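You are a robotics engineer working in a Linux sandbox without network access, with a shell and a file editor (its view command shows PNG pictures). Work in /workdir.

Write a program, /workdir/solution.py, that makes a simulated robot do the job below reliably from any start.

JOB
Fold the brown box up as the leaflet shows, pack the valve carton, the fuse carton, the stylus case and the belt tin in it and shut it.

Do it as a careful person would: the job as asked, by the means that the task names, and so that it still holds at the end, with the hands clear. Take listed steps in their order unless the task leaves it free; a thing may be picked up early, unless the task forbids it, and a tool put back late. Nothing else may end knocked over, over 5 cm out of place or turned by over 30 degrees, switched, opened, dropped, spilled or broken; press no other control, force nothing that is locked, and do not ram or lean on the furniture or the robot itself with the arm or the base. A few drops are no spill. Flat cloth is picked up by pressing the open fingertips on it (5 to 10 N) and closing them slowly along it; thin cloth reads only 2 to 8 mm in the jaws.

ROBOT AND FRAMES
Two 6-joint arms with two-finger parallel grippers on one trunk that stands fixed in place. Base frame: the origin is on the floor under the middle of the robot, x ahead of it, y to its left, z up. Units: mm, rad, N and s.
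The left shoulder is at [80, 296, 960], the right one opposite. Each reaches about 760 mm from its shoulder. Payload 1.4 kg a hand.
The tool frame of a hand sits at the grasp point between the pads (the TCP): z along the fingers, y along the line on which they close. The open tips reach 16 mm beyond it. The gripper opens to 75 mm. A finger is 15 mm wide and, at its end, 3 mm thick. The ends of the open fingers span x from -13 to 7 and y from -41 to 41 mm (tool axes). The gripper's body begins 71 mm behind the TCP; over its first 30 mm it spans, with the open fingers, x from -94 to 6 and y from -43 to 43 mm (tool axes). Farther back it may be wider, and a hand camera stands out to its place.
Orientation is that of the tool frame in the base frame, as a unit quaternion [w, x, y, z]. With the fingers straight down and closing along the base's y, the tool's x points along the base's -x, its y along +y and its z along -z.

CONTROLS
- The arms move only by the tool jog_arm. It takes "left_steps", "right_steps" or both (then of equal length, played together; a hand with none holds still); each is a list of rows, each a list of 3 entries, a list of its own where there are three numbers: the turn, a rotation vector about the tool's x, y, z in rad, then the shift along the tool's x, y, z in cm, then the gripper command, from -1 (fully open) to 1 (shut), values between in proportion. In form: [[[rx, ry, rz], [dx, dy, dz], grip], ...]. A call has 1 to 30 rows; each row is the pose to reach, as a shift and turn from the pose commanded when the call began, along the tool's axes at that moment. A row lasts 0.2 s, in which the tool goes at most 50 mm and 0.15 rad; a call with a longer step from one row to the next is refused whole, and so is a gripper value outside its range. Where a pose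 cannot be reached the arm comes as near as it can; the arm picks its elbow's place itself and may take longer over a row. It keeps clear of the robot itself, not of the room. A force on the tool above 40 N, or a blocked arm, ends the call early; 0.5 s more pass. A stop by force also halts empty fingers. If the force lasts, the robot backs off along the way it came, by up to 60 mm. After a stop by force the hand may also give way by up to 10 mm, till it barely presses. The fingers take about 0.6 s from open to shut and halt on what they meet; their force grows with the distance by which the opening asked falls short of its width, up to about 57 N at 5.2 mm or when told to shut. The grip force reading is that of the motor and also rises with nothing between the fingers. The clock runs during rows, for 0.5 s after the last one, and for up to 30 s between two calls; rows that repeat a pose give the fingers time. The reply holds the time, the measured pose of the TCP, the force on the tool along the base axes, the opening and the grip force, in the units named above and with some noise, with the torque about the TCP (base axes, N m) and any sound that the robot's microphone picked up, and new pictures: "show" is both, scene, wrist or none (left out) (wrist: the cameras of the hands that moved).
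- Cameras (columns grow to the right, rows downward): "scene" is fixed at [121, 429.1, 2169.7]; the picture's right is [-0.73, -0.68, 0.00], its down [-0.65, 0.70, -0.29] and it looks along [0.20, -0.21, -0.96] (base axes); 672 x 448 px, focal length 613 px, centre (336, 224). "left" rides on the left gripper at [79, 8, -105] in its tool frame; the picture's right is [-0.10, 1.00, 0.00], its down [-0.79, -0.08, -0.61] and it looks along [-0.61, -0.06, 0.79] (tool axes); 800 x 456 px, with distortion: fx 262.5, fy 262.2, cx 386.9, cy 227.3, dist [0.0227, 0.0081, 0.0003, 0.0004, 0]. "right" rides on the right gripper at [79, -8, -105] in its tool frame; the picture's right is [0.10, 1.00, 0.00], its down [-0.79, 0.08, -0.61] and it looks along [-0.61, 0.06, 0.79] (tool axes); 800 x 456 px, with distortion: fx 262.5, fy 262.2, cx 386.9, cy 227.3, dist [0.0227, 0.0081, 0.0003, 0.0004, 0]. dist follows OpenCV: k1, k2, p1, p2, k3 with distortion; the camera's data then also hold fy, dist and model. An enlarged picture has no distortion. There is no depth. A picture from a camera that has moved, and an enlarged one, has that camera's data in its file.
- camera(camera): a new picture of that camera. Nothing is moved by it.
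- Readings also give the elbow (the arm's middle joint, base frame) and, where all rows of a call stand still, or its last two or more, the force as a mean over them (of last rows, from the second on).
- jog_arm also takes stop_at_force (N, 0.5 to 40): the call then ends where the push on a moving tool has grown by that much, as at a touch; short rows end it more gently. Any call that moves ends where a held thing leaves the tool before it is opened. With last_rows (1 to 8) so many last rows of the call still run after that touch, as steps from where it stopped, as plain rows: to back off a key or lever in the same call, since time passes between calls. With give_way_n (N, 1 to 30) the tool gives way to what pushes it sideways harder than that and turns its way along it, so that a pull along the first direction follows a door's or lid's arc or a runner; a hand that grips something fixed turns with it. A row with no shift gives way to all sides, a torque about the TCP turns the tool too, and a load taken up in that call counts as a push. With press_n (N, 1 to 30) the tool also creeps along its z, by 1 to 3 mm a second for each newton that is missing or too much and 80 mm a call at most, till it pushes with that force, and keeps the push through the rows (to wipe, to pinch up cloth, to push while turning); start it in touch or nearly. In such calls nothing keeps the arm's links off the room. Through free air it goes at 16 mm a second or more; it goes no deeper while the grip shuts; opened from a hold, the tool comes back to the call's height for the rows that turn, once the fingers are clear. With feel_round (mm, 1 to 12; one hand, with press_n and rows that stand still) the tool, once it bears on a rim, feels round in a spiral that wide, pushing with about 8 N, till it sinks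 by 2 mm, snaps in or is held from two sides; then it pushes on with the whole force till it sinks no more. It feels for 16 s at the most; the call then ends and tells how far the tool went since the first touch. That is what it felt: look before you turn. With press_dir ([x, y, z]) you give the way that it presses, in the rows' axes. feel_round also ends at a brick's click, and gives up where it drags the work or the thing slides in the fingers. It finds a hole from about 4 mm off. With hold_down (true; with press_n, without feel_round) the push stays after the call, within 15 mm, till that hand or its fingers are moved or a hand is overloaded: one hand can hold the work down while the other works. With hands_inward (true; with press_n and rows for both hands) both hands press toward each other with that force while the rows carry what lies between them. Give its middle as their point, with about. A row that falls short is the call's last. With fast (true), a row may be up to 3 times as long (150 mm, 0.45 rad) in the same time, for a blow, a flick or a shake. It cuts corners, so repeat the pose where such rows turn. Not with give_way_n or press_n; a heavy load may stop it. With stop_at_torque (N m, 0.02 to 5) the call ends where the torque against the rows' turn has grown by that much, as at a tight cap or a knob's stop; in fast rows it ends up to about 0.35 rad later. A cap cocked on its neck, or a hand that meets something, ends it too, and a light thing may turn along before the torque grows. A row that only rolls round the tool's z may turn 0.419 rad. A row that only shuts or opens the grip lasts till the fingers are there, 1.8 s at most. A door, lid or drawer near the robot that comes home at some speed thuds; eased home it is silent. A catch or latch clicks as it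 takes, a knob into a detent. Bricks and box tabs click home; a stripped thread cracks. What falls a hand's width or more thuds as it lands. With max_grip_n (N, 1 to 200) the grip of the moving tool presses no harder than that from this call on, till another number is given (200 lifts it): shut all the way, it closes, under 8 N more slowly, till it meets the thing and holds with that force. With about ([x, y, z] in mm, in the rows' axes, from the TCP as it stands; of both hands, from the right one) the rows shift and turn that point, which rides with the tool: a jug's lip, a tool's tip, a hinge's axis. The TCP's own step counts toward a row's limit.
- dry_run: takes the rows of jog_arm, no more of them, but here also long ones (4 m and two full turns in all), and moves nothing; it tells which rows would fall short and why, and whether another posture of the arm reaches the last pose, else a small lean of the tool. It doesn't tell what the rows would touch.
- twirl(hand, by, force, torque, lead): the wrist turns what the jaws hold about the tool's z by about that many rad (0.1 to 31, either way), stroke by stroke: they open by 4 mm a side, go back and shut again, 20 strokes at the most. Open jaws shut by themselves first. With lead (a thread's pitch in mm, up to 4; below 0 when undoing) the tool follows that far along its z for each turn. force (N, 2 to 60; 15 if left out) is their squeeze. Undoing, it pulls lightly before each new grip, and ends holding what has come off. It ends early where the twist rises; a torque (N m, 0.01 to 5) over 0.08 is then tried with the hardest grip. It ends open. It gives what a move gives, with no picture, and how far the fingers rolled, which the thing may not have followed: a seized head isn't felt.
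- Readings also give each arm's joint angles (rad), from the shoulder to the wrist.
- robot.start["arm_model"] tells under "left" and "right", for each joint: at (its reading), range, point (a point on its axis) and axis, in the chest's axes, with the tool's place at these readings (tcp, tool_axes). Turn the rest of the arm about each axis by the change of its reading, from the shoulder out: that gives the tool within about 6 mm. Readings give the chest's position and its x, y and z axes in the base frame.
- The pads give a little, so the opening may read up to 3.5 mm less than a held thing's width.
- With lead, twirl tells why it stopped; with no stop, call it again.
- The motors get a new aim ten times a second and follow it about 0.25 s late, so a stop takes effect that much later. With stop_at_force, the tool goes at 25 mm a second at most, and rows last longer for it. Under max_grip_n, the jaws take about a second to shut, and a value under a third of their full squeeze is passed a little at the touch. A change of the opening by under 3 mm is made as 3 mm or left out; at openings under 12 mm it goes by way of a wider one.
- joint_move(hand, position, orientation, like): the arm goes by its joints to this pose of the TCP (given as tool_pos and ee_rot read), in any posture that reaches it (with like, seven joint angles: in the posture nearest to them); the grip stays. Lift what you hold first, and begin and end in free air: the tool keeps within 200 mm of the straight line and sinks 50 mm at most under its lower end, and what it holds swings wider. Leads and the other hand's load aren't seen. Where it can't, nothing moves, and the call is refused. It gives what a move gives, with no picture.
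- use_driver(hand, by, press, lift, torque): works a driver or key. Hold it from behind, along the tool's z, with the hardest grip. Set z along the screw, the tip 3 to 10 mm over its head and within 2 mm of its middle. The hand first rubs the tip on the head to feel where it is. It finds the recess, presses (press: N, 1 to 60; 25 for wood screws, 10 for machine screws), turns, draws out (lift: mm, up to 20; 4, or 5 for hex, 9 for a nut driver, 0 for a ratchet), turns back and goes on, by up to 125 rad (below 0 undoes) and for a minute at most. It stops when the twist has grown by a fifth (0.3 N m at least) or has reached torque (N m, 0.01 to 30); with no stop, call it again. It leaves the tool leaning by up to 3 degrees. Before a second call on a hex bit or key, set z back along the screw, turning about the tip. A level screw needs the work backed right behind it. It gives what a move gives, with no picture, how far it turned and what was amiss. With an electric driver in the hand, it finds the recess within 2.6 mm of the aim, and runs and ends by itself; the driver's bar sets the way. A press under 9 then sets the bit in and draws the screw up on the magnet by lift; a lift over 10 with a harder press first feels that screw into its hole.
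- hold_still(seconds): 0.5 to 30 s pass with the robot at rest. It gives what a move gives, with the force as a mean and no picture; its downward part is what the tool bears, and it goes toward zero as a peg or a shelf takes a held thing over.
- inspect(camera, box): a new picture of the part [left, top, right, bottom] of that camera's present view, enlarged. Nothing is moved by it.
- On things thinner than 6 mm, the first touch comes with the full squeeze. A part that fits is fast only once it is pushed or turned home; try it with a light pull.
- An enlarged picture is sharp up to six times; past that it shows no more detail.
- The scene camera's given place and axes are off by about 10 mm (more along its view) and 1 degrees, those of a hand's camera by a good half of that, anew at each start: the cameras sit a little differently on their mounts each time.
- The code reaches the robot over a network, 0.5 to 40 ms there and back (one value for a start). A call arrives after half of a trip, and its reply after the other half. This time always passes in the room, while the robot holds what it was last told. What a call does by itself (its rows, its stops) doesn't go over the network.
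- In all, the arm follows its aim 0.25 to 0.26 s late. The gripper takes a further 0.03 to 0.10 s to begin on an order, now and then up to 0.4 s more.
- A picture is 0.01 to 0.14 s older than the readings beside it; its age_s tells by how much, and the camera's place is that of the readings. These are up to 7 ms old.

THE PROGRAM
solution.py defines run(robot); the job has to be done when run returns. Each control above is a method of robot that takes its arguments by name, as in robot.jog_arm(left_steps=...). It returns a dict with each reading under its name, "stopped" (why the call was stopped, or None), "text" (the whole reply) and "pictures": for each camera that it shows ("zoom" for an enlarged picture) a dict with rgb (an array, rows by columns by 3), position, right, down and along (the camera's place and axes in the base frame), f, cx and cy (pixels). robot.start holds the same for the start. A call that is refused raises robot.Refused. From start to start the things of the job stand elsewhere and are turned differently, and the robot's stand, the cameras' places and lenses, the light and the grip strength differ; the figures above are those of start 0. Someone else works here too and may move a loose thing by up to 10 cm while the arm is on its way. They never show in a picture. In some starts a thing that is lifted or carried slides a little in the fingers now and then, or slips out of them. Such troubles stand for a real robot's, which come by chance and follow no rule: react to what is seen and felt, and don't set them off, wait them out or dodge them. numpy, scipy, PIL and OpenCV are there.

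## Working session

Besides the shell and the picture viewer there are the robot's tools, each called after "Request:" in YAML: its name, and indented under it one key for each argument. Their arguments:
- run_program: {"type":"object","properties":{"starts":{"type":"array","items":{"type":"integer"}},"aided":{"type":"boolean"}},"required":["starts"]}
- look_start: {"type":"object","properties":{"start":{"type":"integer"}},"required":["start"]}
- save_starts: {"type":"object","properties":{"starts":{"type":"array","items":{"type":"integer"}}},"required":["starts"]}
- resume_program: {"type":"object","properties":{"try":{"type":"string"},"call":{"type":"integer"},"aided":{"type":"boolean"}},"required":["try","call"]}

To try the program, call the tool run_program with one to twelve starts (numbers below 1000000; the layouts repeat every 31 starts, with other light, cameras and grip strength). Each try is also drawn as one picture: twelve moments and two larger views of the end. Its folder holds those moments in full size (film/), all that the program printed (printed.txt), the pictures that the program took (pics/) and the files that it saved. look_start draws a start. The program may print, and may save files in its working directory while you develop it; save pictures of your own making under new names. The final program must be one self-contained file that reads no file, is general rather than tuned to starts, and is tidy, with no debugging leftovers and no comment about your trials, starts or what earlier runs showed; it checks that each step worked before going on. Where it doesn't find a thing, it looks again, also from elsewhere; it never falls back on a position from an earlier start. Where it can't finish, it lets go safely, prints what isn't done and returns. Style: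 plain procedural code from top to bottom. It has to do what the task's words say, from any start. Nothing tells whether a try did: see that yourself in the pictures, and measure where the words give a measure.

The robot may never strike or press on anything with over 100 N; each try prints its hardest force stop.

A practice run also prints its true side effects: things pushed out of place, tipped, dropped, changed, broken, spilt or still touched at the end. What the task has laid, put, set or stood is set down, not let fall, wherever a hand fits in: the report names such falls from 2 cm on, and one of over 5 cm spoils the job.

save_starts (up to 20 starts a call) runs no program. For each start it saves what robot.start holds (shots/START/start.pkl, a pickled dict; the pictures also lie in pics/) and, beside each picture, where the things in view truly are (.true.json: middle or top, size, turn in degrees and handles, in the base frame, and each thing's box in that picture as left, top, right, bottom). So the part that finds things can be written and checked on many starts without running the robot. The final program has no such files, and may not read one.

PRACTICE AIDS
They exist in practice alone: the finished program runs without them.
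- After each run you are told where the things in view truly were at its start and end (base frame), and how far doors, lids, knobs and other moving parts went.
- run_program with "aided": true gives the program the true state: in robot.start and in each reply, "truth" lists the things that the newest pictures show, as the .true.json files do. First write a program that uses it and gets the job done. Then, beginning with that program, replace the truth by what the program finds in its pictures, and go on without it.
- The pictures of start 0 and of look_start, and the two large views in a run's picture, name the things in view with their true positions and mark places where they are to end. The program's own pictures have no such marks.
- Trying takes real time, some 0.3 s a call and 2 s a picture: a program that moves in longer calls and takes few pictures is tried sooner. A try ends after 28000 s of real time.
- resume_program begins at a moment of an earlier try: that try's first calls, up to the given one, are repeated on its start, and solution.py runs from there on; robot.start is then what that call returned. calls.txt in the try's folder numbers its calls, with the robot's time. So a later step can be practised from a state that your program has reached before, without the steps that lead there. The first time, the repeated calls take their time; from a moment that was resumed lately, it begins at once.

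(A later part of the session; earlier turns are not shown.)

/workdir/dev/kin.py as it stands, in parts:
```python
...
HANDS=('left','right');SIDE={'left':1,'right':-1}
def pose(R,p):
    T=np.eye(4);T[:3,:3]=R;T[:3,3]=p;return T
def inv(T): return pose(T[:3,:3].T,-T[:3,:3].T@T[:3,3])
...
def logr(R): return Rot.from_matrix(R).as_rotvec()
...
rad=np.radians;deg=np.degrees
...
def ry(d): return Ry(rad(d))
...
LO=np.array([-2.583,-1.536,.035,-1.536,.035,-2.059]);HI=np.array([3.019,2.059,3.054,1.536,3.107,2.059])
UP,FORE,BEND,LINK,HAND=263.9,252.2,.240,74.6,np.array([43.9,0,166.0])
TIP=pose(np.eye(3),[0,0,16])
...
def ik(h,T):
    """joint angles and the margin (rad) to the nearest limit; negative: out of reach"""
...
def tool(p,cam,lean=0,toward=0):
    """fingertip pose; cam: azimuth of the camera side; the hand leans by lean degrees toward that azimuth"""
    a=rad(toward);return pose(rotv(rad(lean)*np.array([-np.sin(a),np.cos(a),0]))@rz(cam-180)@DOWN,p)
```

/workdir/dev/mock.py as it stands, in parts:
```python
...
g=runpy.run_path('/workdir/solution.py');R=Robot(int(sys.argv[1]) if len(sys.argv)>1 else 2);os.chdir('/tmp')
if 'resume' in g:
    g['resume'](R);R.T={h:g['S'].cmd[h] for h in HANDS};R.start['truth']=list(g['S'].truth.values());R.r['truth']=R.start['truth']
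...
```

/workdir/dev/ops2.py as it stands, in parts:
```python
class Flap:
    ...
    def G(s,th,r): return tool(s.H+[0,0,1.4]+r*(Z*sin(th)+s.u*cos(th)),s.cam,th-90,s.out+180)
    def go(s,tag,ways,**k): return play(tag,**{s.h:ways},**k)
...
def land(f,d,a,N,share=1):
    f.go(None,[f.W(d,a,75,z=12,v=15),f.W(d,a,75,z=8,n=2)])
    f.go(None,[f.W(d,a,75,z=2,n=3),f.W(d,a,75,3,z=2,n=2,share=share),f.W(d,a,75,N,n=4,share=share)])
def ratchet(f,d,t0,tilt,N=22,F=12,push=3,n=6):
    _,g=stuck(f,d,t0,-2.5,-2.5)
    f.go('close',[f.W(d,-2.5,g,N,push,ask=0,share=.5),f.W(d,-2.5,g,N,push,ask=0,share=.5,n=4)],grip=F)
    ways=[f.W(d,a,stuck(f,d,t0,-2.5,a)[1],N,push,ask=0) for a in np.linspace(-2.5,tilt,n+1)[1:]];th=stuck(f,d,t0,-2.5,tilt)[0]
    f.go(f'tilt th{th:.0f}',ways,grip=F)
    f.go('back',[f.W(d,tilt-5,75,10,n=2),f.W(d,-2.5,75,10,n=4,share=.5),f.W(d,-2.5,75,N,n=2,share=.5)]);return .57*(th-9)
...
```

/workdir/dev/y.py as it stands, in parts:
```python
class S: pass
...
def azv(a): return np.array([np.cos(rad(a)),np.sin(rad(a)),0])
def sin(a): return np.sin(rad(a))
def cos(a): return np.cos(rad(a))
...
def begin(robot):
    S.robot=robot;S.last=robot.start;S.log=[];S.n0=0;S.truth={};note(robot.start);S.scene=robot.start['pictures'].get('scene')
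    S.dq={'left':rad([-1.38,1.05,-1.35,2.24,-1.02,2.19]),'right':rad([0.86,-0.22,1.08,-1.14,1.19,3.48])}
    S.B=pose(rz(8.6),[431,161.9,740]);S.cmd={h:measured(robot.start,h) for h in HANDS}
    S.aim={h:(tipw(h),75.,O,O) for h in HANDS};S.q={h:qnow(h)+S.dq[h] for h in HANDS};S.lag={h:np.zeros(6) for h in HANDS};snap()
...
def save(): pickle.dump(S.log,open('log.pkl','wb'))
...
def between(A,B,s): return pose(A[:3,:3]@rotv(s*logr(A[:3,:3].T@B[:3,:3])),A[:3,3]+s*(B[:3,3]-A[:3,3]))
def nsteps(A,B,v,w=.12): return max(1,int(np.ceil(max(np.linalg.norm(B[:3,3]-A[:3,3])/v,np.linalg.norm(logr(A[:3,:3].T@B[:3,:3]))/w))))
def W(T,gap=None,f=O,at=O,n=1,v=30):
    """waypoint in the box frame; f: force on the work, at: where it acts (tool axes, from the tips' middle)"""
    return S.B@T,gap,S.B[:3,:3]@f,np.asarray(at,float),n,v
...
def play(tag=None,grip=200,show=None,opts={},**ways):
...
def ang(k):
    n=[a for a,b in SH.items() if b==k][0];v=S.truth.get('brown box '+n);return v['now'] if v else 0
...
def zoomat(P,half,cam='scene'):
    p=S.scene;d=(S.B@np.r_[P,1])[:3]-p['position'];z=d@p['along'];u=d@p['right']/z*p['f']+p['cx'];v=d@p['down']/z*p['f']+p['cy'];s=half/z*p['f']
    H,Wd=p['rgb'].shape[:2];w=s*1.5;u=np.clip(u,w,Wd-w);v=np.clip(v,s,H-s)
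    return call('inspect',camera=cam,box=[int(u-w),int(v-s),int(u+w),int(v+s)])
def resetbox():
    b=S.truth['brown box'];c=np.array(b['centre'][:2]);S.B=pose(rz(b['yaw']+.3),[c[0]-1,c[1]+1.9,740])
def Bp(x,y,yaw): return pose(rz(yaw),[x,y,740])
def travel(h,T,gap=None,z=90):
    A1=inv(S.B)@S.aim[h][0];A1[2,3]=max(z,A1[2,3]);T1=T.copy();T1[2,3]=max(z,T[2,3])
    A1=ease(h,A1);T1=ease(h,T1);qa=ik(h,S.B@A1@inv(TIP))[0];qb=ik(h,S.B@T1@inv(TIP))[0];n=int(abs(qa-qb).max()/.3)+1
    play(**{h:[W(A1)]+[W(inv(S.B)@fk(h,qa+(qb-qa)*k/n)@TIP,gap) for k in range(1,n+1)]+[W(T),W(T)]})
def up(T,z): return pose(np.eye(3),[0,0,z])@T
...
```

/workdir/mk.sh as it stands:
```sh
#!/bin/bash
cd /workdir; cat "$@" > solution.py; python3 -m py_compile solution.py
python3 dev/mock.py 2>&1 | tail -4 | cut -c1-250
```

View /workdir/runs/022_start2/film.png

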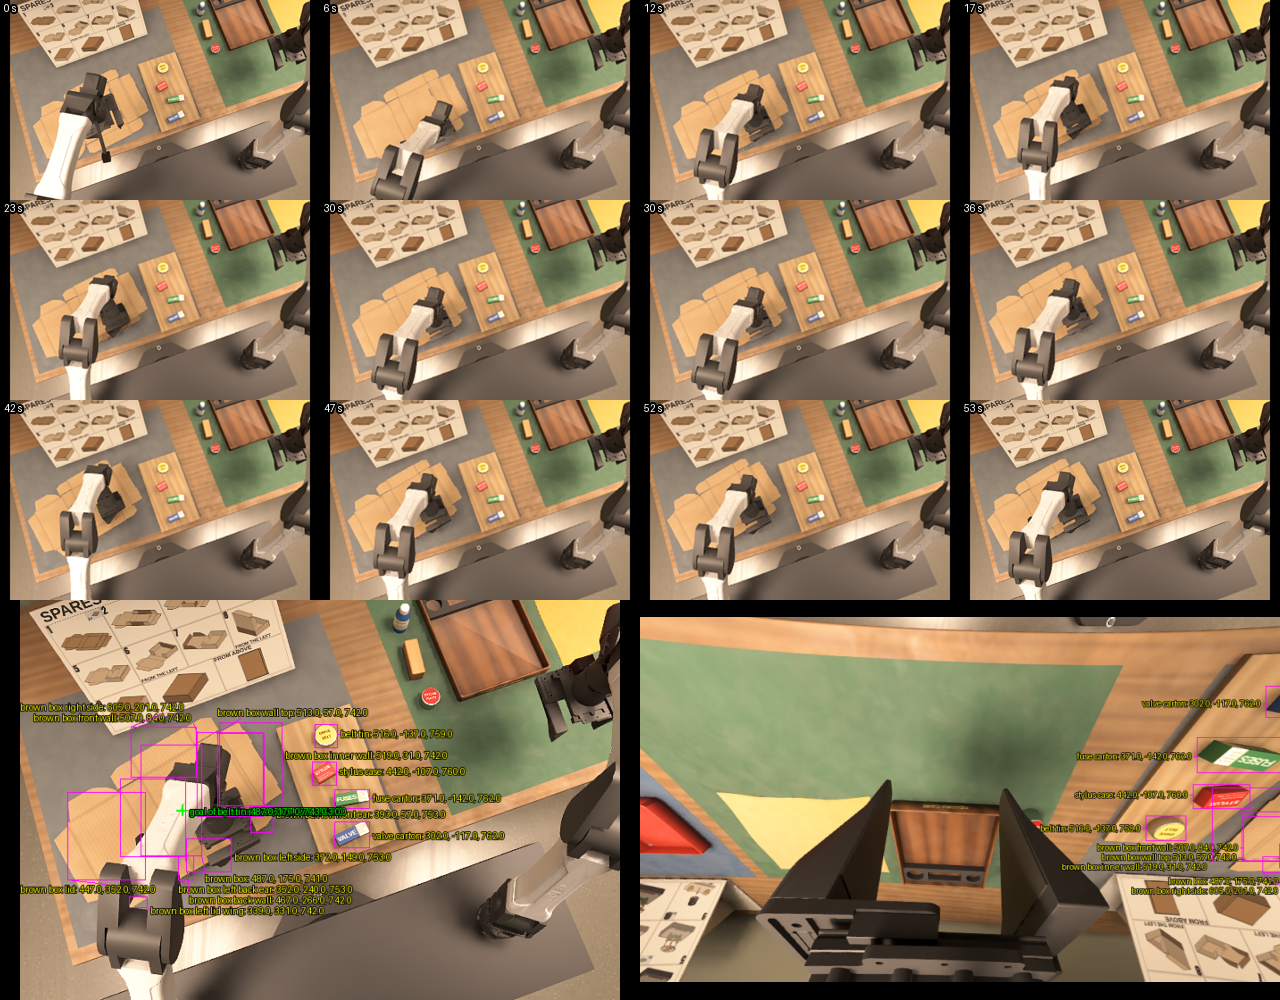

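```bash
cd /workdir; cat > dev/e10.py <<'EOF'
def dry(**paths):
    k={}
    for h,Ts in paths.items():
        I=inv(S.cmd[h]);k[h+'_steps']=[[logr((I@T@inv(TIP))[:3,:3]).tolist(),((I@T@inv(TIP))[:3,3]/10).tolist(),-1] for T in Ts]
    return S.robot.dry_run(**k)
def run(robot):
    begin(robot);out=[]
    for y in (100,400):
      for cam in (180,90):
        for z in (745,790,830,870):
            Ts=[tool([x,y,z],cam) for x in np.linspace(380,90,30)]
            r=dry(left=Ts);out.append((y,cam,z,r['text']))
    for cl,cr in ((180,180),(90,-90),(90,180),(180,-90)):
        for lean in (0,25):
            r=dry(left=[tool([400,y,750],cl,lean,90) for y in np.linspace(290,0,30)],right=[tool([400,-20,750],cr)]*30);out.append((cl,cr,lean,r['text']))
    pickle.dump(out,open('dry.pkl','wb'))
EOF
cat dev/kin.py dev/y.py dev/e10.py > solution.py
```

```text
(no output)
```

Request:
run_program:
  starts: [2]
  aided: true

```text
start 2: the program ran to its end; ended at 1 s after 24 calls; force stops 0; side effects: none; picture: runs/023_start2/film.png
truly, at the start (base frame, mm): brown box middle [432.0, 160.0, 741.0], turned 8.0 degrees; valve carton middle [302.0, -117.0, 762.0], turned -84.0 degrees; brown box inside top [432.0, 162.0, 743.0], turned 8.0 degrees; fuse carton middle [371.0, -142.0, 762.0], turned -99.0 degrees; stylus case middle [442.0, -107.0, 760.0], turned -78.0 degrees; belt tin middle [516.0, -137.0, 759.0], turned -90.0 degrees; brown box left side middle [313.0, 143.0, 741.0], turned to 0.0 degrees (shut 90.0, open 0.0); brown box left front ear middle [327.0, 49.0, 741.0], turned to -0.0 degrees (shut 90.0, open 0.0); brown box left back ear middle [300.0, 235.0, 741.0], turned to 0.0 degrees (shut 90.0, open 0.0); brown box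 front wall middle [446.0, 68.0, 741.0], turned to -0.0 degrees (shut 90.0, open 0.0); brown box wall top middle [449.0, 40.0, 741.0], turned to -0.0 degrees (shut 90.0, open 0.0); brown box back wall middle [419.0, 252.0, 741.0], turned to -0.0 degrees (shut 90.0, open 0.0); brown box inner wall middle [453.0, 14.0, 741.0], turned to -0.0 degrees (shut 90.0, open 0.0); brown box left lid wing middle [298.0, 327.0, 741.0], turned to 0.0 degrees (shut 90.0, open 0.0); putty tin middle [520.0, -375.0, 757.0], turned -100.0 degrees; brown box lid middle [407.0, 339.0, 741.0], turned to -0.0 degrees (shut 90.0, open 0.0)
truly, at the end (base frame, mm): brown box middle [432.0, 160.0, 741.0], turned 8.0 degrees; valve carton middle [302.0, -117.0, 762.0], turned -84.0 degrees; brown box inside top [432.0, 162.0, 743.0], turned 8.0 degrees; fuse carton middle [371.0, -142.0, 762.0], turned -99.0 degrees; stylus case middle [442.0, -107.0, 760.0], turned -78.0 degrees; belt tin middle [516.0, -137.0, 759.0], turned -90.0 degrees; brown box left side middle [313.0, 143.0, 741.0], turned to 0.0 degrees (shut 90.0, open 0.0); brown box left front ear middle [327.0, 49.0, 741.0], turned to -0.0 degrees (shut 90.0, open 0.0); brown box left back ear middle [300.0, 235.0, 741.0], turned to 0.0 degrees (shut 90.0, open 0.0); brown box front wall middle [446.0, 68.0, 741.0], turned to -0.0 degrees (shut 90.0, open 0.0); brown box wall top middle [449.0, 40.0, 741.0], turned to -0.0 degrees (shut 90.0, open 0.0); brown box back wall middle [419.0, 252.0, 741.0], turned to -0.0 degrees (shut 90.0, open 0.0); brown box inner wall middle [453.0, 14.0, 741.0], turned to -0.0 degrees (shut 90.0, open 0.0); brown box left lid wing middle [298.0, 327.0, 741.0], turned to 0.0 degrees (shut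 90.0, open 0.0); putty tin middle [520.0, -375.0, 757.0], turned -100.0 degrees; brown box lid middle [407.0, 339.0, 741.0], turned to -0.0 degrees (shut 90.0, open 0.0)
truly, parts that move: brown box left side turns from 90 (shut) to 0 (open) degrees: 0 at the start, 0 to 0 on the way, 0 at the end; brown box left front ear turns from 90 (shut) to 0 (open) degrees: -0 at the start, -0 to -0 on the way, -0 at the end; brown box left back ear turns from 90 (shut) to 0 (open) degrees: 0 at the start, 0 to 0 on the way, 0 at the end; brown box front wall turns from 90 (shut) to 0 (open) degrees: -0 at the start, -0 to -0 on the way, -0 at the end; brown box wall top turns from 90 (shut) to 0 (open) degrees: -0 at the start, -0 to -0 on the way, -0 at the end; brown box back wall turns from 90 (shut) to 0 (open) degrees: -0 at the start, -0 to -0 on the way, -0 at the end; brown box inner wall turns from 90 (shut) to 0 (open) degrees: -0 at the start, -0 to -0 on the way, -0 at the end; brown box left lid wing turns from 90 (shut) to 0 (open) degrees: 0 at the start, 0 to 0 on the way, 0 at the end
```

```bash
cd /workdir; python3 -c "
import pickle,glob,re
o=pickle.load(open(glob.glob('runs/023*/dry.pkl')[0],'rb'))
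print(o[0][3][:700])
for a in o: print(a[:3],re.findall(r'row \d+: [^;]*;[^;)]*',a[3])[:1], re.findall(r'rows? [\d, to-]+',a[3])[:1])
"
```

```text
left hand would fall short: row 23, 24, 25, 26, 27, 28, 29, 30 (row 23: the arm would meet the robot's body; short by 12.0 mm and 0.0 rad; no clear posture reaches the last pose from here)
(100, 180, 745) ["row 23: the arm would meet the robot's body; short by 12.0 mm and 0.0 rad"] ['row 23, 24, 25, 26, 27, 28, 29, 30 ']
(100, 180, 790) ["row 23: the arm would meet the robot's body; short by 11.0 mm and 0.0 rad"] ['row 23, 24, 25, 26, 27, 28, 29, 30 ']
(100, 180, 830) ["row 23: the arm would meet the robot's body; short by 11.0 mm and 0.0 rad"] ['row 23, 24, 25, 26, 27, 28, 29, 30 ']
(100, 180, 870) [] []
(100, 90, 745) ["row 17: the arm would meet the robot's body; short by 8.0 mm and 0.0 rad"] ['row 17, 18, 19, 20, 21, 22, 23, 24, 25, 26, 27, 28, 29, 30 ']
(100, 90, 790) ["row 17: the arm would meet the robot's body; short by 7.0 mm and 0.0 rad"] ['row 17, 18, 19, 20, 21, 22, 23, 24, 25, 26, 27, 28, 29, 30 ']
(100, 90, 830) ["row 19: the arm would meet the robot's body; short by 10.0 mm and 0.0 rad"] ['row 19, 20, 21, 22, 23, 24, 25, 26, 27, 28, 29, 30 ']
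(100, 90, 870) [] []
(400, 180, 745) ["row 22: the arm would meet the robot's body; short by 6.0 mm and 0.0 rad"] ['row 22, 23, 24, 25, 26, 27, 28, 29, 30 ']
(400, 180, 790) ["row 23: the arm would meet the robot's body; short by 11.0 mm and 0.0 rad"] ['row 23, 24, 25, 26, 27, 28, 29, 30 ']
(400, 180, 830) ["row 23: the arm would meet the robot's body; short by 11.0 mm and 0.0 rad"] ['row 23, 24, 25, 26, 27, 28, 29, 30 ']
(400, 180, 870) ["row 27: the arm would meet the robot's body; short by 5.0 mm and 0.0 rad"] ['row 27, 28, 29, 30 ']
(400, 90, 745) ["row 17: the arm would meet the robot's body; short by 8.0 mm and 0.0 rad"] ['row 17, 18, 19, 20, 21, 22, 23, 24, 25, 26, 27, 28, 29, 30 ']
(400, 90, 790) ["row 17: the arm would meet the robot's body; short by 7.0 mm and 0.0 rad"] ['row 17, 18, 19, 20, 21, 22, 23, 24, 25, 26, 27, 28, 29, 30 ']
(400, 90, 830) ["row 19: the arm would meet the robot's body; short by 10.0 mm and 0.0 rad"] ['row 19, 20, 21, 22, 23, 24, 25, 26, 27, 28, 29, 30 ']
(400, 90, 870) ["row 21: the arm would meet the robot's body; short by 12.0 mm and 0.0 rad"] ['row 21, 22, 23, 24, 25, 26, 27, 28, 29, 30 ']
(180, 180, 0) ['row 19: the arm would meet the other arm; short by 10.0 mm and 0.0 rad'] ['row 19, 20, 21, 22, 23, 24, 25, 26, 27, 28, 29, 30 ']
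(180, 180, 25) ['row 27: the arm would meet the other arm; short by 13.0 mm and 0.0 rad'] ['row 27, 28, 29, 30 ']
(90, -90, 0) ['row 10: the arm would meet the other arm; short by 5.0 mm and 0.0 rad'] ['row 10, 11, 12, 13, 14, 15, 16, 17, 18, 19, 20, 21, 22, 23, 24, 25, 26, 27, 28, 29, 30 ']
(90, -90, 25) ['row 18: the arm would meet the other arm; short by 4.0 mm and 0.0 rad'] ['row 18, 19, 20, 21, 22, 23, 24, 25, 26, 27, 28, 29, 30 ']
(90, 180, 0) ['row 16: the arm would meet the other arm; short by 10.0 mm and 0.0 rad'] ['row 16, 17, 18, 19, 20, 21, 22, 23, 24, 25, 26, 27, 28, 29, 30 ']
(90, 180, 25) ['row 24: the arm would meet the other arm; short by 9.0 mm and 0.0 rad'] ['row 24, 25, 26, 27, 28, 29, 30 ']
(180, -90, 0) ['row 17: the arm would meet the other arm; short by 11.0 mm and 0.0 rad'] ['row 17, 18, 19, 20, 21, 22, 23, 24, 25, 26, 27, 28, 29, 30 ']
(180, -90, 25) ['row 24: the arm would meet the other arm; short by 4.0 mm and 0.0 rad'] ['row 24, 25, 26, 27, 28, 29, 30 ']
```

```bash
cd /workdir
cat >> dev/ops2.py <<'EOF'
def lift(f,tilts=(16,28),F=12,N=22):
    d=min(27,75-f.L-7);travel(f.h,f.P(d,-2.5,75,30),75);land(f,d,-2.5,N,.4);t=0
    for a in tilts:t=ratchet(f,d,t,a,N,F)
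    f.go(None,[f.W(d,-2.5,75,0,z=3,n=3)]);resetbox()
def face(f,t0,lam=20):
    L=f.L;a=min(18,(L*sin(t0)-1.5)/cos(lam));ax=f.u*sin(lam)+Z*cos(lam);y=-f.u*cos(lam)+Z*sin(lam)
    def at(th,g,off=O): return tool(f.H+L*(f.u*cos(th)+Z*sin(th))-a*ax+y*g/2+off,f.cam,-lam,f.out+180)
    need=lambda th:(a*cos(th+lam)+2.8)/sin(th+lam)
    f.go(None,[W(at(t0,60,f.u*14+Z*8),60,v=12),W(at(t0,60,f.u*10),60,n=2),W(at(t0,need(t0)+8),need(t0)+8,n=6)])
    f.go('shut',[W(at(th,need(th)),max(0,need(th)-4)) for th in np.linspace(t0,90-lam,7)]+[W(f.G(90-lam,L-a),0),W(f.G(90-lam,L-a),0,n=2)]);return L-a
def carry(f,r,B,th=80):
    A=S.B;n=nsteps(A,B,20,.08);f.go('carry',[W(f.G(th,r),n=2)]+[W(inv(A)@between(A,B,k/n)@f.G(th,r)) for k in range(1,n+1)]);S.B=B
def fold(f,B1=None,B2=None,top=140,**k):
    lift(f,**k);r=face(f,ang(f.key))
    if B1 is not None:carry(f,r,B1)
    for c in range(3):
        f.go('fold',[W(f.G(t,r)) for t in np.r_[np.arange(84,top,6.5),top,top]])
        f.go(None,[W(f.G(t,r)) for t in np.r_[np.arange(top,78,-6.5),78]])
    if B2 is not None:carry(f,r,B2)
    f.go(None,[W(f.G(78,r),30),W(f.G(78,r),30,n=2)])
    f.go('off',[W(f.G(78,r+35),v=12)]);resetbox()
def hold(h,p,cam,lean=0,N=15,gap=75):
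    T=tool([*p,2.8],cam,lean,cam);travel(h,up(T,30),gap);play(**{h:[W(up(T,8),v=15),W(T,n=3),W(T,f=-3*Z,n=2),W(T,f=-N*Z,n=3)]});return T
def unhold(h,T): play(**{h:[W(T,n=3),W(up(T,70))]})
def support(R,n,depth):
    """how far the shut fingers reach along n, over the last depth mm"""
    P=np.array([[x,y,z] for z,xs,t in ((0,(-6,6),2.3),(-depth,(-6-.85*depth,6),2.3+.18*depth)) for x in xs for y in (-t,t)]);return (P@R.T@n).max()
def ear(h,sx,sy,cam,side=77,rho=36,top=150,lean=0,toward=0,times=3):
    u=np.array([sx*cos(side),0,sin(side)]);w=np.array([-sx*sin(side),0,cos(side)]);e0=np.array([0,sy,0.]);H=np.array([96.5*sx,65.8*sy,1.4]);R=tool(O,cam,lean,toward)[:3,:3]
    def at(psi,back=0):
        n=w*cos(psi)-e0*sin(psi);return pose(R,H+u*24+rho*(e0*cos(psi)+w*sin(psi))-n*(support(R,n,22)+1.4+back))
    travel(h,up(at(0,12),45),0);play(**{h:[W(at(0,12),v=15)]})
    for c in range(times):
        play('ear',**{h:[W(at(p)) for p in np.linspace(0 if c==0 else 70,top,14 if c==0 else 8)]+[W(at(top))]})
        play(**{h:[W(at(p)) for p in np.linspace(top,60,7)]})
    play('off',**{h:[W(up(at(60,5),50),v=15)]})
EOF
cat > dev/e11.py <<'EOF'
def run(robot):
    begin(robot)
    try:
        fold(Flap('LS',[-96.5,0],180,48,90),Bp(360,150,15),Bp(370,150,5))
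        fold(Flap('RS',[96.5,0],0,48,90),None,Bp(385,150,-5))
        T=hold('left',(0,110),90,20)
        ear('right',-1,-1,180);ear('right',1,-1,180)
        unhold('left',T);resetbox()
        T=hold('right',(0,-125),-90,20)
        ear('left',-1,1,180);ear('left',1,1,180)
        unhold('right',T);resetbox();zoomat([0,0,0],130)
    finally: save()
EOF
./mk.sh dev/kin.py dev/y.py dev/ops2.py dev/e11.py
```

```text
  File "/workdir/solution.py", line 76, in command
    if e<-.03:raise RuntimeError(f'ik short {h} {e:.2f} {T[:3,3]} {deg(q)}')
              ^^^^^^^^^^^^^^^^^^^^^^^^^^^^^^^^^^^^^^^^^^^^^^^^^^^^^^^^^^^^^^
RuntimeError: ik short left -0.39 [549.3 179.2 747.5] [ 17.1  85.6  13.8  88.2  86.4 -64.8]
```

```bash
cd /workdir; sed -i "s/^if 'resume' in g:/g['run'].__globals__['resetbox']=lambda:None\nif 'resume' in g:/" dev/mock.py; sed -i 's/fold(Flap(.RS.,\[96.5,0\],0,48,90),None/fold(Flap("RS",[96.5,0],0,48,90),None/; s/Bp(370,150,5))/Bp(350,160,5))/' dev/e11.py; sed -i 's/lift(f,\*\*k);r=face(f,ang(f.key))/lift(f,**k);r=face(f,max(8,ang(f.key)))/' dev/ops2.py;  ./mk.sh dev/kin.py dev/y.py dev/ops2.py dev/e11.py; python3 dev/mock.py 2>&1 | grep line | cut -c1-100
```

```text
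  File "/workdir/solution.py", line 76, in command
    if e<-.03:raise RuntimeError(f'ik short {h} {e:.2f} {T[:3,3]} {deg(q)}')
              ^^^^^^^^^^^^^^^^^^^^^^^^^^^^^^^^^^^^^^^^^^^^^^^^^^^^^^^^^^^^^^
RuntimeError: ik short left -0.20 [477.5 171.2 759.8] [ 19.1  85.4  13.8  99.2  82.  -67.2]
  File "/workdir/dev/mock.py", line 22, in <module>
  File "/workdir/solution.py", line 199, in run
  File "/workdir/solution.py", line 172, in fold
  File "/workdir/solution.py", line 167, in face
  File "/workdir/solution.py", line 142, in go
  File "/workdir/solution.py", line 89, in play
  File "/workdir/solution.py", line 84, in rowsof
  File "/workdir/solution.py", line 76, in command
```

```bash
cd /workdir; cat > dev/reach.py <<'EOF'
def margins(h,T):
    """distance (rad) of fingertip poses T[...,4,4] from the joints' ends, less where the hand nears the shelf"""
    s=SIDE[h];R=T[...,:3,:3];p=T[...,:3,3];W=p-R@(HAND+[0,0,16])-[60,300*s,960.4];az=np.arctan2(W[...,1],W[...,0]);c,n=np.cos(az),np.sin(az)
    zx,zy,zz=c*R[...,0,2]+n*R[...,1,2],c*R[...,1,2]-n*R[...,0,2],R[...,2,2];xx,xy,xz=c*R[...,0,0]+n*R[...,1,0],c*R[...,1,0]-n*R[...,0,0],R[...,2,0]
    pitch=np.arctan2(zx,zz)%(2*np.pi);tilt=-np.arcsin(np.clip(zy,-1,1));cp,sp=np.cos(pitch),np.sin(pitch)
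    r=np.hypot(W[...,0],W[...,1])-20-LINK*sp;u=W[...,2]-LINK*cp;k=(r*r+u*u-UP**2-FORE**2)/(2*UP*FORE);e=np.arccos(np.clip(k,-1,1))
    q1=np.arctan2(r,u)-np.arctan2(FORE*np.sin(e),UP+FORE*np.cos(e));roll=np.arctan2(np.cos(tilt)*xy+np.sin(tilt)*(sp*xx+cp*xz),cp*xx-sp*xz)
    q=np.stack([-s*az,q1,e+BEND,pitch-q1-e-BEND,np.pi/2-s*tilt,-s*roll],-1)
    P=np.array([(95,0,-120),(5,68,-90),(5,-68,-90),(-105,45,-100),(-105,-45,-100)])@np.swapaxes(R,-1,-2)+p[...,None,:]
    return np.minimum(np.minimum(np.minimum(q-LO,HI-q).min(-1),(1-k)*2-.06),np.maximum(P[...,0]-185,P[...,2]-900).min(-1)/200)
def grid(xs,ys,yaws):
    G=np.stack(np.meshgrid(xs,ys,yaws,indexing='ij'),-1).reshape(-1,3);B=np.zeros((len(G),4,4));a=rad(G[:,2])
    B[:,0,0]=B[:,1,1]=np.cos(a);B[:,1,0]=np.sin(a);B[:,0,1]=-np.sin(a);B[:,2,2]=B[:,3,3]=1;B[:,:2,3]=G[:,:2];B[:,2,3]=740;return G,B
def keyT(H,out,s,z,lean,cam,beta):
    return pose(tool(np.zeros(3),cam,lean,out+180)[:3,:3]@ry(-beta),np.r_[H,0]+s*azv(out)+[0,0,z])
def flapkeys(H,out,L,cam,beta,lam=20,top=140):
    return [keyT(H,out,*a,cam,beta) for a in ((15,0,-3),(5,15,28),(L,5,-lam),(L*.3,L*.7,-lam))],[keyT(H,out,*a,cam,beta) for a in ((8,35,-12),(-25,20,top-90),(15,70,-12))]
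EOF
cat > /tmp/t.py <<'EOF'
exec(open('/workdir/dev/kin.py').read());exec(open('/workdir/dev/y.py').read());exec(open('/workdir/dev/reach.py').read())
T=tool([400,200,750],120,20,50);print(margins('left',T),ik('left',T@inv(TIP))[1], tool([0,0,0],180,20,180)[:3,:3]-tool([0,0,0],180)[:3,:3]@ry(-20))
F={'LS':([-96.5,0],180,48),'RS':([96.5,0],0,48),'LW':([-92,190],180,41),'RW':([92,190],0,41),'FL':([0,246],90,40),'IW':([0,-124],-90,44)}
xs=np.arange(300,561,20);ys=np.arange(300,-1,-30);yaws=[-60,-40,-20,0,20,40,60];G,B=grid(xs,ys,yaws)
ok={}
for k,(H,out,L) in F.items():
    best=np.full(len(G),-9.)
    for h in HANDS:
      for c in (90,-90):
        for beta in (0,-20,20):
            a,b=flapkeys(H,out,L,out+c,beta);best=np.maximum(best,margins(h,B[:,None]@np.array(a+b)).min(1))
    ok[k]=(best>.05).reshape(len(xs),len(ys),len(yaws))
for names in (('LS','RS'),('LW','RW'),('FL','IW')):
    print(names,'yaw',yaws,'x 300..560')
    for j,y in enumerate(ys): print('%4d'%y,' | '.join(''.join('.12#'[ok[names[0]][i,j,k]+2*ok[names[1]][i,j,k]] for i in range(len(xs))) for k in range(len(yaws))))
EOF
python3 /tmp/t.py
```

```text
0.6233941902464726 0.6233941902464721 [[ 0.  0.  0.]
 [-0.  0. -0.]
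 [ 0. -0.  0.]]
('LS', 'RS') yaw [-60, -40, -20, 0, 20, 40, 60] x 300..560
 300 22#2#####1111. | 222222##1..... | 22222......... | 222........... | 22222......... | 222222##1..... | 22#2#####1111.
 270 22#2####1111.. | 222222#1...... | 2222.......... | 222........... | 22222..1...... | 22222##111.... | 22#2#####1111.
 240 2222###1111... | 2222221....... | 222........... | 222........... | 222222........ | 22222##111.... | 22########1111
 210 2222##1111.... | 22222..1...... | 22............ | 2222.......... | 222222........ | 22222##1111... | 22########1111
 180 22222##11..... | 222........... | 22............ | 2222.......... | 222222........ | 22222##1111... | 22#########111
 150 2222211....... | 2222.......... | 2............. | 2222.......... | 22222221...... | 22222##1111... | 22#########111
 120 .22........... | 22222......... | 2............. | 2222.......... | 22222..1...... | 22222###111... | 2222#######111
  90 .22222........ | 2222221....... | 2............. | 2222.......... | 2222...1...... | 22222###111... | 2222#######111
  60 .22222222..... | 222222111..... | 22............ | 222........... | 2222...1...... | 22222##1111... | 2222#######11.
  30 .2222222222... | 222222#111.... | 222........... | 2.2........... | 2222...1...... | 22222##1111... | 22222######...
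   0 22222###222... | 222222#111.... | 222........... | .............. | 222........... | 222222#111.... | 22222###222...
('LW', 'RW') yaw [-60, -40, -20, 0, 20, 40, 60] x 300..560
 300 ###111........ | ##111......... | 22.1.......... | 2222.......... | .2222......... | .....2222..... | .......22222##
 270 ##111......... | ##111......... | 222#.......... | 2222.......... | .2222......... | .....22222.... | .......22222##
 240 ##111......... | #111.......... | 222#.......... | 2222.......... | .22222........ | .....2222222.1 | .......222#2##
 210 #111.......... | #111.......... | 2221.......... | 2222.......... | .22222........ | .....2222222#. | .......222#2##
 180 1111.......... | ##1........... | 222........... | 2222.......... | .222222....... | .....2222222## | .......222#2##
 150 111........... | ##............ | 2221.......... | 2222.......... | .2222222...... | .....2222222## | .......222####
 120 11............ | #............. | 22............ | 222........... | .22222222..... | .....222222##1 | .......222####
  90 .............. | .............. | 2............. | 222........... | .22222222.1... | .....222222##1 | .......222####
  60 .............. | .............. | .............. | 2222.......... | .222222222.... | .....222222### | .......222####
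  30 .............. | .............. | .............. | 2222.......... | .222222222.... | .....222222### | .......222#2##
   0 .............. | .............. | .............. | 2222.......... | .222222222.... | .....222222### | .......22222##
('FL', 'IW') yaw [-60, -40, -20, 0, 20, 40, 60] x 300..560
 300 .......2...... | 1.....222222.. | 1##22222222222 | ##########2222 | 222######11111 | 222222...11111 | 22222........1
 270 .......22..... | 11....2222222. | 1####222222222 | ###########22. | 222######11111 | 2222222..11111 | 2222.........1
 240 .......222.... | 111...2222222. | 1#####22222222 | ############.. | 222####1111111 | 222222...11111 | 222..........1
 210 .......222.... | 11....2222222. | 1######2222222 | ###########11. | 222###11111111 | 22222....11111 | 22............
 180 1......2222... | 111...22222222 | 1#######222222 | #########11111 | 222##111111111 | 222......11111 | ..............
 150 1......2222... | 111...22222222 | 111#####222222 | ########111111 | 222###11111111 | 2222.....11111 | 2.............
 120 .......2222... | 1111..2222222. | 111######222.. | #1####11111111 | 222#1111111111 | 2222222..1111. | 22............
  90 .......2222... | 1111..2222222. | 11111#####.... | 11#11111111111 | .22##111111111 | 2222222...11.. | 222...........
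  60 .......2222... | 1111..2222222. | 11111###11.... | 11111111111111 | .22#2##1111111 | 22222222..1... | 222...........
  30 .......222.... | 11111..222222. | 1111111111.... | 11#11111111111 | .22#2#####111. | 22222222...... | 2222..........
   0 .......222.... | 11111..2222... | 11111111111... | 11#####1111111 | 22222#2#####.. | 22222222...... | 2222.........1
```

```bash
cd /workdir; cat >> dev/ops2.py <<'EOF'
def cycle(f,t0,tilt,N=26,F=10,push=3,top=138,again=1):
    L=f.L;d=min(42,68-L*cos(t0));a0=-2.5 if t0<45 else 4
    land(f,d,a0,N,.4 if t0<45 else 1)
    for k in range(again):
        if t0<33: ratchet(f,d,t0,tilt,N,F,push);continue
        ways=[]
        for th in np.linspace(t0,top,12):
            a=np.clip((th-45)*.6,a0,tilt);g=(d+L*cos(th))*cos(a)+L*sin(th)*sin(a) if th<90+a else d*sin(th)/sin(th-a)
            ways.append(f.W(d,a,g+2,N,push,ask=g-3,v=4))
        f.go('over',ways+[f.W(d,a,g+2,N,push,ask=g-3,n=2)],grip=20)
        t0=70;a0=15;f.go('back',[f.W(d,a0,75,N*.7,n=7)])
    f.go(None,[f.W(d,-2.5 if t0<45 else a0,75,0,z=4,n=3)]);resetbox()
def raise_(f,tilt=32):
    travel(f.h,f.P(20,-2.5,75,30),75);cycle(f,0,18,F=12,N=24)
    for i in range(5):
        t=ang(f.key);cycle(f,t,tilt,again=2 if t>50 else 1)
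        if t>50:break
    f.go('off',[f.W(40,10,75,z=55)])
EOF
cat > dev/e11.py <<'EOF'
def run(robot):
    begin(robot)
    try:
        raise_(Flap('LS',[-96.5,0],180,48,90),30)
        raise_(Flap('RS',[96.5,0],0,48,90),38)
    finally: save()
EOF
./mk.sh dev/kin.py dev/y.py dev/ops2.py dev/e11.py
```

```text
mock ok 76 calls 469 rows
```

Request:
run_program:
  starts: [2]
  aided: true

```text
start 2: the program crashed; ended at 63 s after 33 calls; force stops 2, the hardest at 40 N; side effects: none; picture: runs/024_start2/film.png
truly, at the start (base frame, mm): brown box middle [432.0, 160.0, 741.0], turned 8.0 degrees; valve carton middle [302.0, -117.0, 762.0], turned -84.0 degrees; brown box inside top [432.0, 162.0, 743.0], turned 8.0 degrees; fuse carton middle [371.0, -142.0, 762.0], turned -99.0 degrees; stylus case middle [442.0, -107.0, 760.0], turned -78.0 degrees; belt tin middle [516.0, -137.0, 759.0], turned -90.0 degrees; brown box left side middle [313.0, 143.0, 741.0], turned to 0.0 degrees (shut 90.0, open 0.0); brown box left front ear middle [327.0, 49.0, 741.0], turned to -0.0 degrees (shut 90.0, open 0.0); brown box left back ear middle [300.0, 235.0, 741.0], turned to 0.0 degrees (shut 90.0, open 0.0); brown box front wall middle [446.0, 68.0, 741.0], turned to -0.0 degrees (shut 90.0, open 0.0); brown box wall top middle [449.0, 40.0, 741.0], turned to -0.0 degrees (shut 90.0, open 0.0); brown box back wall middle [419.0, 252.0, 741.0], turned to -0.0 degrees (shut 90.0, open 0.0); brown box inner wall middle [453.0, 14.0, 741.0], turned to -0.0 degrees (shut 90.0, open 0.0); brown box left lid wing middle [298.0, 327.0, 741.0], turned to 0.0 degrees (shut 90.0, open 0.0); putty tin middle [520.0, -375.0, 757.0], turned -100.0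 degrees; brown box lid middle [407.0, 339.0, 741.0], turned to -0.0 degrees (shut 90.0, open 0.0)
truly, at the end (base frame, mm): brown box middle [448.0, 163.0, 741.0], turned 8.0 degrees; valve carton middle [302.0, -117.0, 762.0], turned -84.0 degrees; brown box inside top [448.0, 164.0, 743.0], turned 8.0 degrees; fuse carton middle [371.0, -142.0, 762.0], turned -99.0 degrees; stylus case middle [442.0, -107.0, 760.0], turned -78.0 degrees; belt tin middle [516.0, -137.0, 759.0], turned -90.0 degrees; brown box left side middle [343.0, 148.0, 764.0], turned to 66.8 degrees (shut 90.0, open 0.0); brown box left back ear middle [330.0, 240.0, 764.0], turned to 0.1 degrees (shut 90.0, open 0.0); brown box left front ear middle [356.0, 54.0, 764.0], turned to -0.0 degrees (shut 90.0, open 0.0); brown box back wall middle [435.0, 255.0, 742.0], turned to 0.1 degrees (shut 90.0, open 0.0); brown box front wall middle [461.0, 70.0, 742.0], turned to 0.2 degrees (shut 90.0, open 0.0); brown box wall top middle [465.0, 43.0, 742.0], turned to -0.0 degrees (shut 90.0, open 0.0); brown box inner wall middle [469.0, 17.0, 742.0], turned to -0.0 degrees (shut 90.0, open 0.0); brown box left lid wing middle [313.0, 330.0, 742.0], turned to 0.1 degrees (shut 90.0, open 0.0); brown box lid middle [422.0, 342.0, 742.0], turned to -0.1 degrees (shut 90.0, open 0.0); brown box right side middle [567.0, 180.0, 742.0], turned to 0.0 degrees (shut 90.0, open 0.0)
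truly, parts that move: brown box left side turns from 90 (shut) to 0 (open) degrees: 0 at the start, 0 to 125 on the way, 66.8 at the end; brown box left front ear turns from 90 (shut) to 0 (open) degrees: -0 at the start, -0 to -0 on the way, -0 at the end; brown box left back ear turns from 90 (shut) to 0 (open) degrees: 0 at the start, 0 to 0.1 on the way, 0.1 at the end; brown box front wall turns from 90 (shut) to 0 (open) degrees: -0 at the start, -0 to 0.3 on the way, 0.2 at the end; brown box wall top turns from 90 (shut) to 0 (open) degrees: -0 at the start, -0 to -0 on the way, -0 at the end; brown box back wall turns from 90 (shut) to 0 (open) degrees: -0 at the start, -0 to 0.2 on the way, 0.1 at the end; brown box inner wall turns from 90 (shut) to 0 (open) degrees: -0 at the start, -0 to -0 on the way, -0 at the end; brown box left lid wing turns from 90 (shut) to 0 (open) degrees: 0 at the start, 0 to 0.1 on the way, 0.1 at the end
 2 (left hand): the force on the tool passed its limit at 40 N (the readings are from after the stop); the commanded pose is now the measured one
#10 close L d[0. 0. 0.] F[ 1 -1  0] g71.8/0 
#11 tilt th56 L d[-4.5  3.8 -4.4] F[-3 -1 22] g55.1/2  LS51 box433,160,741,y8,t0
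#12 back L d[-10.7   0.7  -2. ] F[-2 -1 28] g74.7/0  LS23
  stopped: stopped in row 2 (left hand): the force on the tool passed its limit at 40 N (the readings are from after the stop); the commanded pose is now the measured one
#16 close L d[0. 0. 0.] F[ 0 -1  0] g72.2/0 
#17 tilt th75 L d[-5.5  3.  -3.6] F[-3  1 23] g52.2/4  LS68
#18 back L d[-14.5   0.2  -2.3] F[-1 -2 28] g74.4/0  LS32 box436,161,741,y8,t0
#22 close L d[-1.1 -0.  -3.1] F[ 0 -2 25] g53.3/4  LS48
#23 tilt th91 L d[  0.8   2.  -13.8] F[ 6 -4 19] g6.3/1  LS120 box442,162,741,y8,t0
#24 back L d[-21.3  -0.8  -2. ] F[-3  1 28] g74.7/0  LS61
#28 over L d[-3.7  0.8 -6. ] F[ 0 -2 22] g25.5/0  LS125 box449,163,741,y8,t0
#29 back L d[-7.5 -3.7 -2. ] F[ 4 -1 17] g74.4/0  LS67
#30 over L d[-7.7  1.  -5.8] F[-1 -1 21] g27.8/0  LS118
#31 back L d[-10.2  -3.8  -1.3] F[ 3 -2 20] g74.4/0  LS67
#33 off L d[-6.4  1.6 -6.8] F[ 5 -4 -1] g75.1/0 
Traceback (most recent call last):
  File "solution.py", line 217, in run
    raise_(Flap('RS',[96.5,0],0,48,90),38)
    ~~~~~~^^^^^^^^^^^^^^^^^^^^^^^^^^^^^^^^
  File "solution.py", line 208, in raise_
    travel(f.h,f.P(20,-2.5,75,30),75);cycle(f,0,18,F=12,N=24)
    ~~~~~~^^^^^^^^^^^^^^^^^^^^^^^^^^^
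  File "solution.py", line 128, in travel
    play(**{h:[W(A1)]+[W(inv(S.B)@fk(h,qa+(qb-qa)*k/n)@TIP,gap) for k in range(1,n+1)]+[W(T),W(T)]})
    ~~~~^^^^^^^^^^^^^^^^^^^^^^^^^^^^^^^^^^^^^^^^^^^^^^^^^^^^^^^^^^^^^^^^^^^^^^^^^^^^^^^^^^^^^^^^^^^^
  File "solution.py", line 89, in play
    rows={h:rowsof(h,w) for h,w in ways.items()};n=max(len(r) for r in rows.values())
            ~~~~~~^^^^^
  File "solution.py", line 84, in rowsof
    D=command(h,between(T0,T,s),f0+s*(f-f0),at0+s*(at-at0));m=nsteps(C,D,45,.14)
  File "solution.py", line 76, in command
    if e<-.03:raise RuntimeError(f'ik short {h} {e:.2f} {T[:3,3]} {deg(q)}')
              ^^^^^^^^^^^^^^^^^^^^^^^^^^^^^^^^^^^^^^^^^^^^^^^^^^^^^^^^^^^^^^
RuntimeError: ik short left -0.21 [559.8 181.4 768.4] [ 17.4  83.   13.8  85.5  88.9 -64.3]
```

```bash
cd /workdir; grep -v 'File\|^    ' runs/024*/printed.txt | head -50
```

```text
#4 close L d[-3.2  1.6 -2.1] F[-6  0 21] g66.6/11  box431,160,741,y8,t0
#5 tilt th29 L d[-2.7  3.5 -2.9] F[-2 -2 18] g62.9/8  LS29
#6 back L d[-7.1  1.2 -1.7] F[-1 -1 22] g74.7/0  LS10
  stopped: stopped in row 2 (left hand): the force on the tool passed its limit at 40 N (the readings are from after the stop); the commanded pose is now the measured one
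#10 close L d[0. 0. 0.] F[ 1 -1  0] g71.8/0 
#11 tilt th56 L d[-4.5  3.8 -4.4] F[-3 -1 22] g55.1/2  LS51 box433,160,741,y8,t0
#12 back L d[-10.7   0.7  -2. ] F[-2 -1 28] g74.7/0  LS23
  stopped: stopped in row 2 (left hand): the force on the tool passed its limit at 40 N (the readings are from after the stop); the commanded pose is now the measured one
#16 close L d[0. 0. 0.] F[ 0 -1  0] g72.2/0 
#17 tilt th75 L d[-5.5  3.  -3.6] F[-3  1 23] g52.2/4  LS68
#18 back L d[-14.5   0.2  -2.3] F[-1 -2 28] g74.4/0  LS32 box436,161,741,y8,t0
#22 close L d[-1.1 -0.  -3.1] F[ 0 -2 25] g53.3/4  LS48
#23 tilt th91 L d[  0.8   2.  -13.8] F[ 6 -4 19] g6.3/1  LS120 box442,162,741,y8,t0
#24 back L d[-21.3  -0.8  -2. ] F[-3  1 28] g74.7/0  LS61
#28 over L d[-3.7  0.8 -6. ] F[ 0 -2 22] g25.5/0  LS125 box449,163,741,y8,t0
#29 back L d[-7.5 -3.7 -2. ] F[ 4 -1 17] g74.4/0  LS67
#30 over L d[-7.7  1.  -5.8] F[-1 -1 21] g27.8/0  LS118
#31 back L d[-10.2  -3.8  -1.3] F[ 3 -2 20] g74.4/0  LS67
#33 off L d[-6.4  1.6 -6.8] F[ 5 -4 -1] g75.1/0 
Traceback (most recent call last):
RuntimeError: ik short left -0.21 [559.8 181.4 768.4] [ 17.4  83.   13.8  85.5  88.9 -64.3]
```

```bash
cd /workdir
python3 - <<'EOF'
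s=open('/workdir/dev/ops2.py').read()
s=s.replace("def fold(f,B1=None,B2=None,top=140,**k):\n    lift(f,**k);r=face(f,max(8,ang(f.key)))","def fold(f,B1=None,B2=None,top=138,lam=20,**k):\n    lift(f,**k);r=face(f,max(8,ang(f.key)),lam)")
s=s.replace("np.arange(top,78,-6.5),78]","np.arange(top,84,-6.5),84]").replace("f.G(78,r)","f.G(82,r)").replace("f.G(78,r+35)","f.G(82,r+35)").replace("def carry(f,r,B,th=80)","def carry(f,r,B,th=86)").replace("F=12,N=22):\n    d=min","F=12,N=21):\n    d=min")
open('/workdir/dev/ops2.py','w').write(s)
EOF
cat > dev/e11.py <<'EOF'
def run(robot):
    begin(robot)
    try:
        fold(Flap('LS',[-96.5,0],180,48,90),Bp(358,160,12),Bp(355,160,8))
        fold(Flap("RS",[96.5,0],0,48,90),None,Bp(385,150,-5),lam=10,tilts=(22,40))
        T=hold('left',(0,110),90,20)
        ear('right',-1,-1,180);ear('right',1,-1,180,lean=15,toward=200)
        unhold('left',T);resetbox()
        T=hold('right',(0,-125),-90,20)
        ear('left',-1,1,180);ear('left',1,1,180)
        unhold('right',T);resetbox();zoomat([0,0,0],130)
    finally: save()
EOF
./mk.sh dev/kin.py dev/y.py dev/ops2.py dev/e11.py;python3 dev/mock.py 2>&1 | grep 'line' | cut -c1-100
```

```text
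  File "/workdir/solution.py", line 76, in command
    if e<-.03:raise RuntimeError(f'ik short {h} {e:.2f} {T[:3,3]} {deg(q)}')
              ^^^^^^^^^^^^^^^^^^^^^^^^^^^^^^^^^^^^^^^^^^^^^^^^^^^^^^^^^^^^^^
RuntimeError: ik short right -0.10 [505.7  37.2 803.3] [35.9 78.7 13.8 73.5 95.3 40.3]
  File "/workdir/dev/mock.py", line 22, in <module>
  File "/workdir/solution.py", line 219, in run
  File "/workdir/solution.py", line 190, in ear
  File "/workdir/solution.py", line 128, in travel
  File "/workdir/solution.py", line 89, in play
  File "/workdir/solution.py", line 84, in rowsof
  File "/workdir/solution.py", line 76, in command
```

```bash
cd /workdir; sed -i 's/lean=15,toward=200/lean=28,toward=205/; s/Bp(385,150,-5)/Bp(375,150,-8)/' dev/e11.py; ./mk.sh dev/kin.py dev/y.py dev/ops2.py dev/e11.py;python3 dev/mock.py 2>&1 | grep 'line' | cut -c1-100
```

```text
mock ok 85 calls 723 rows
```

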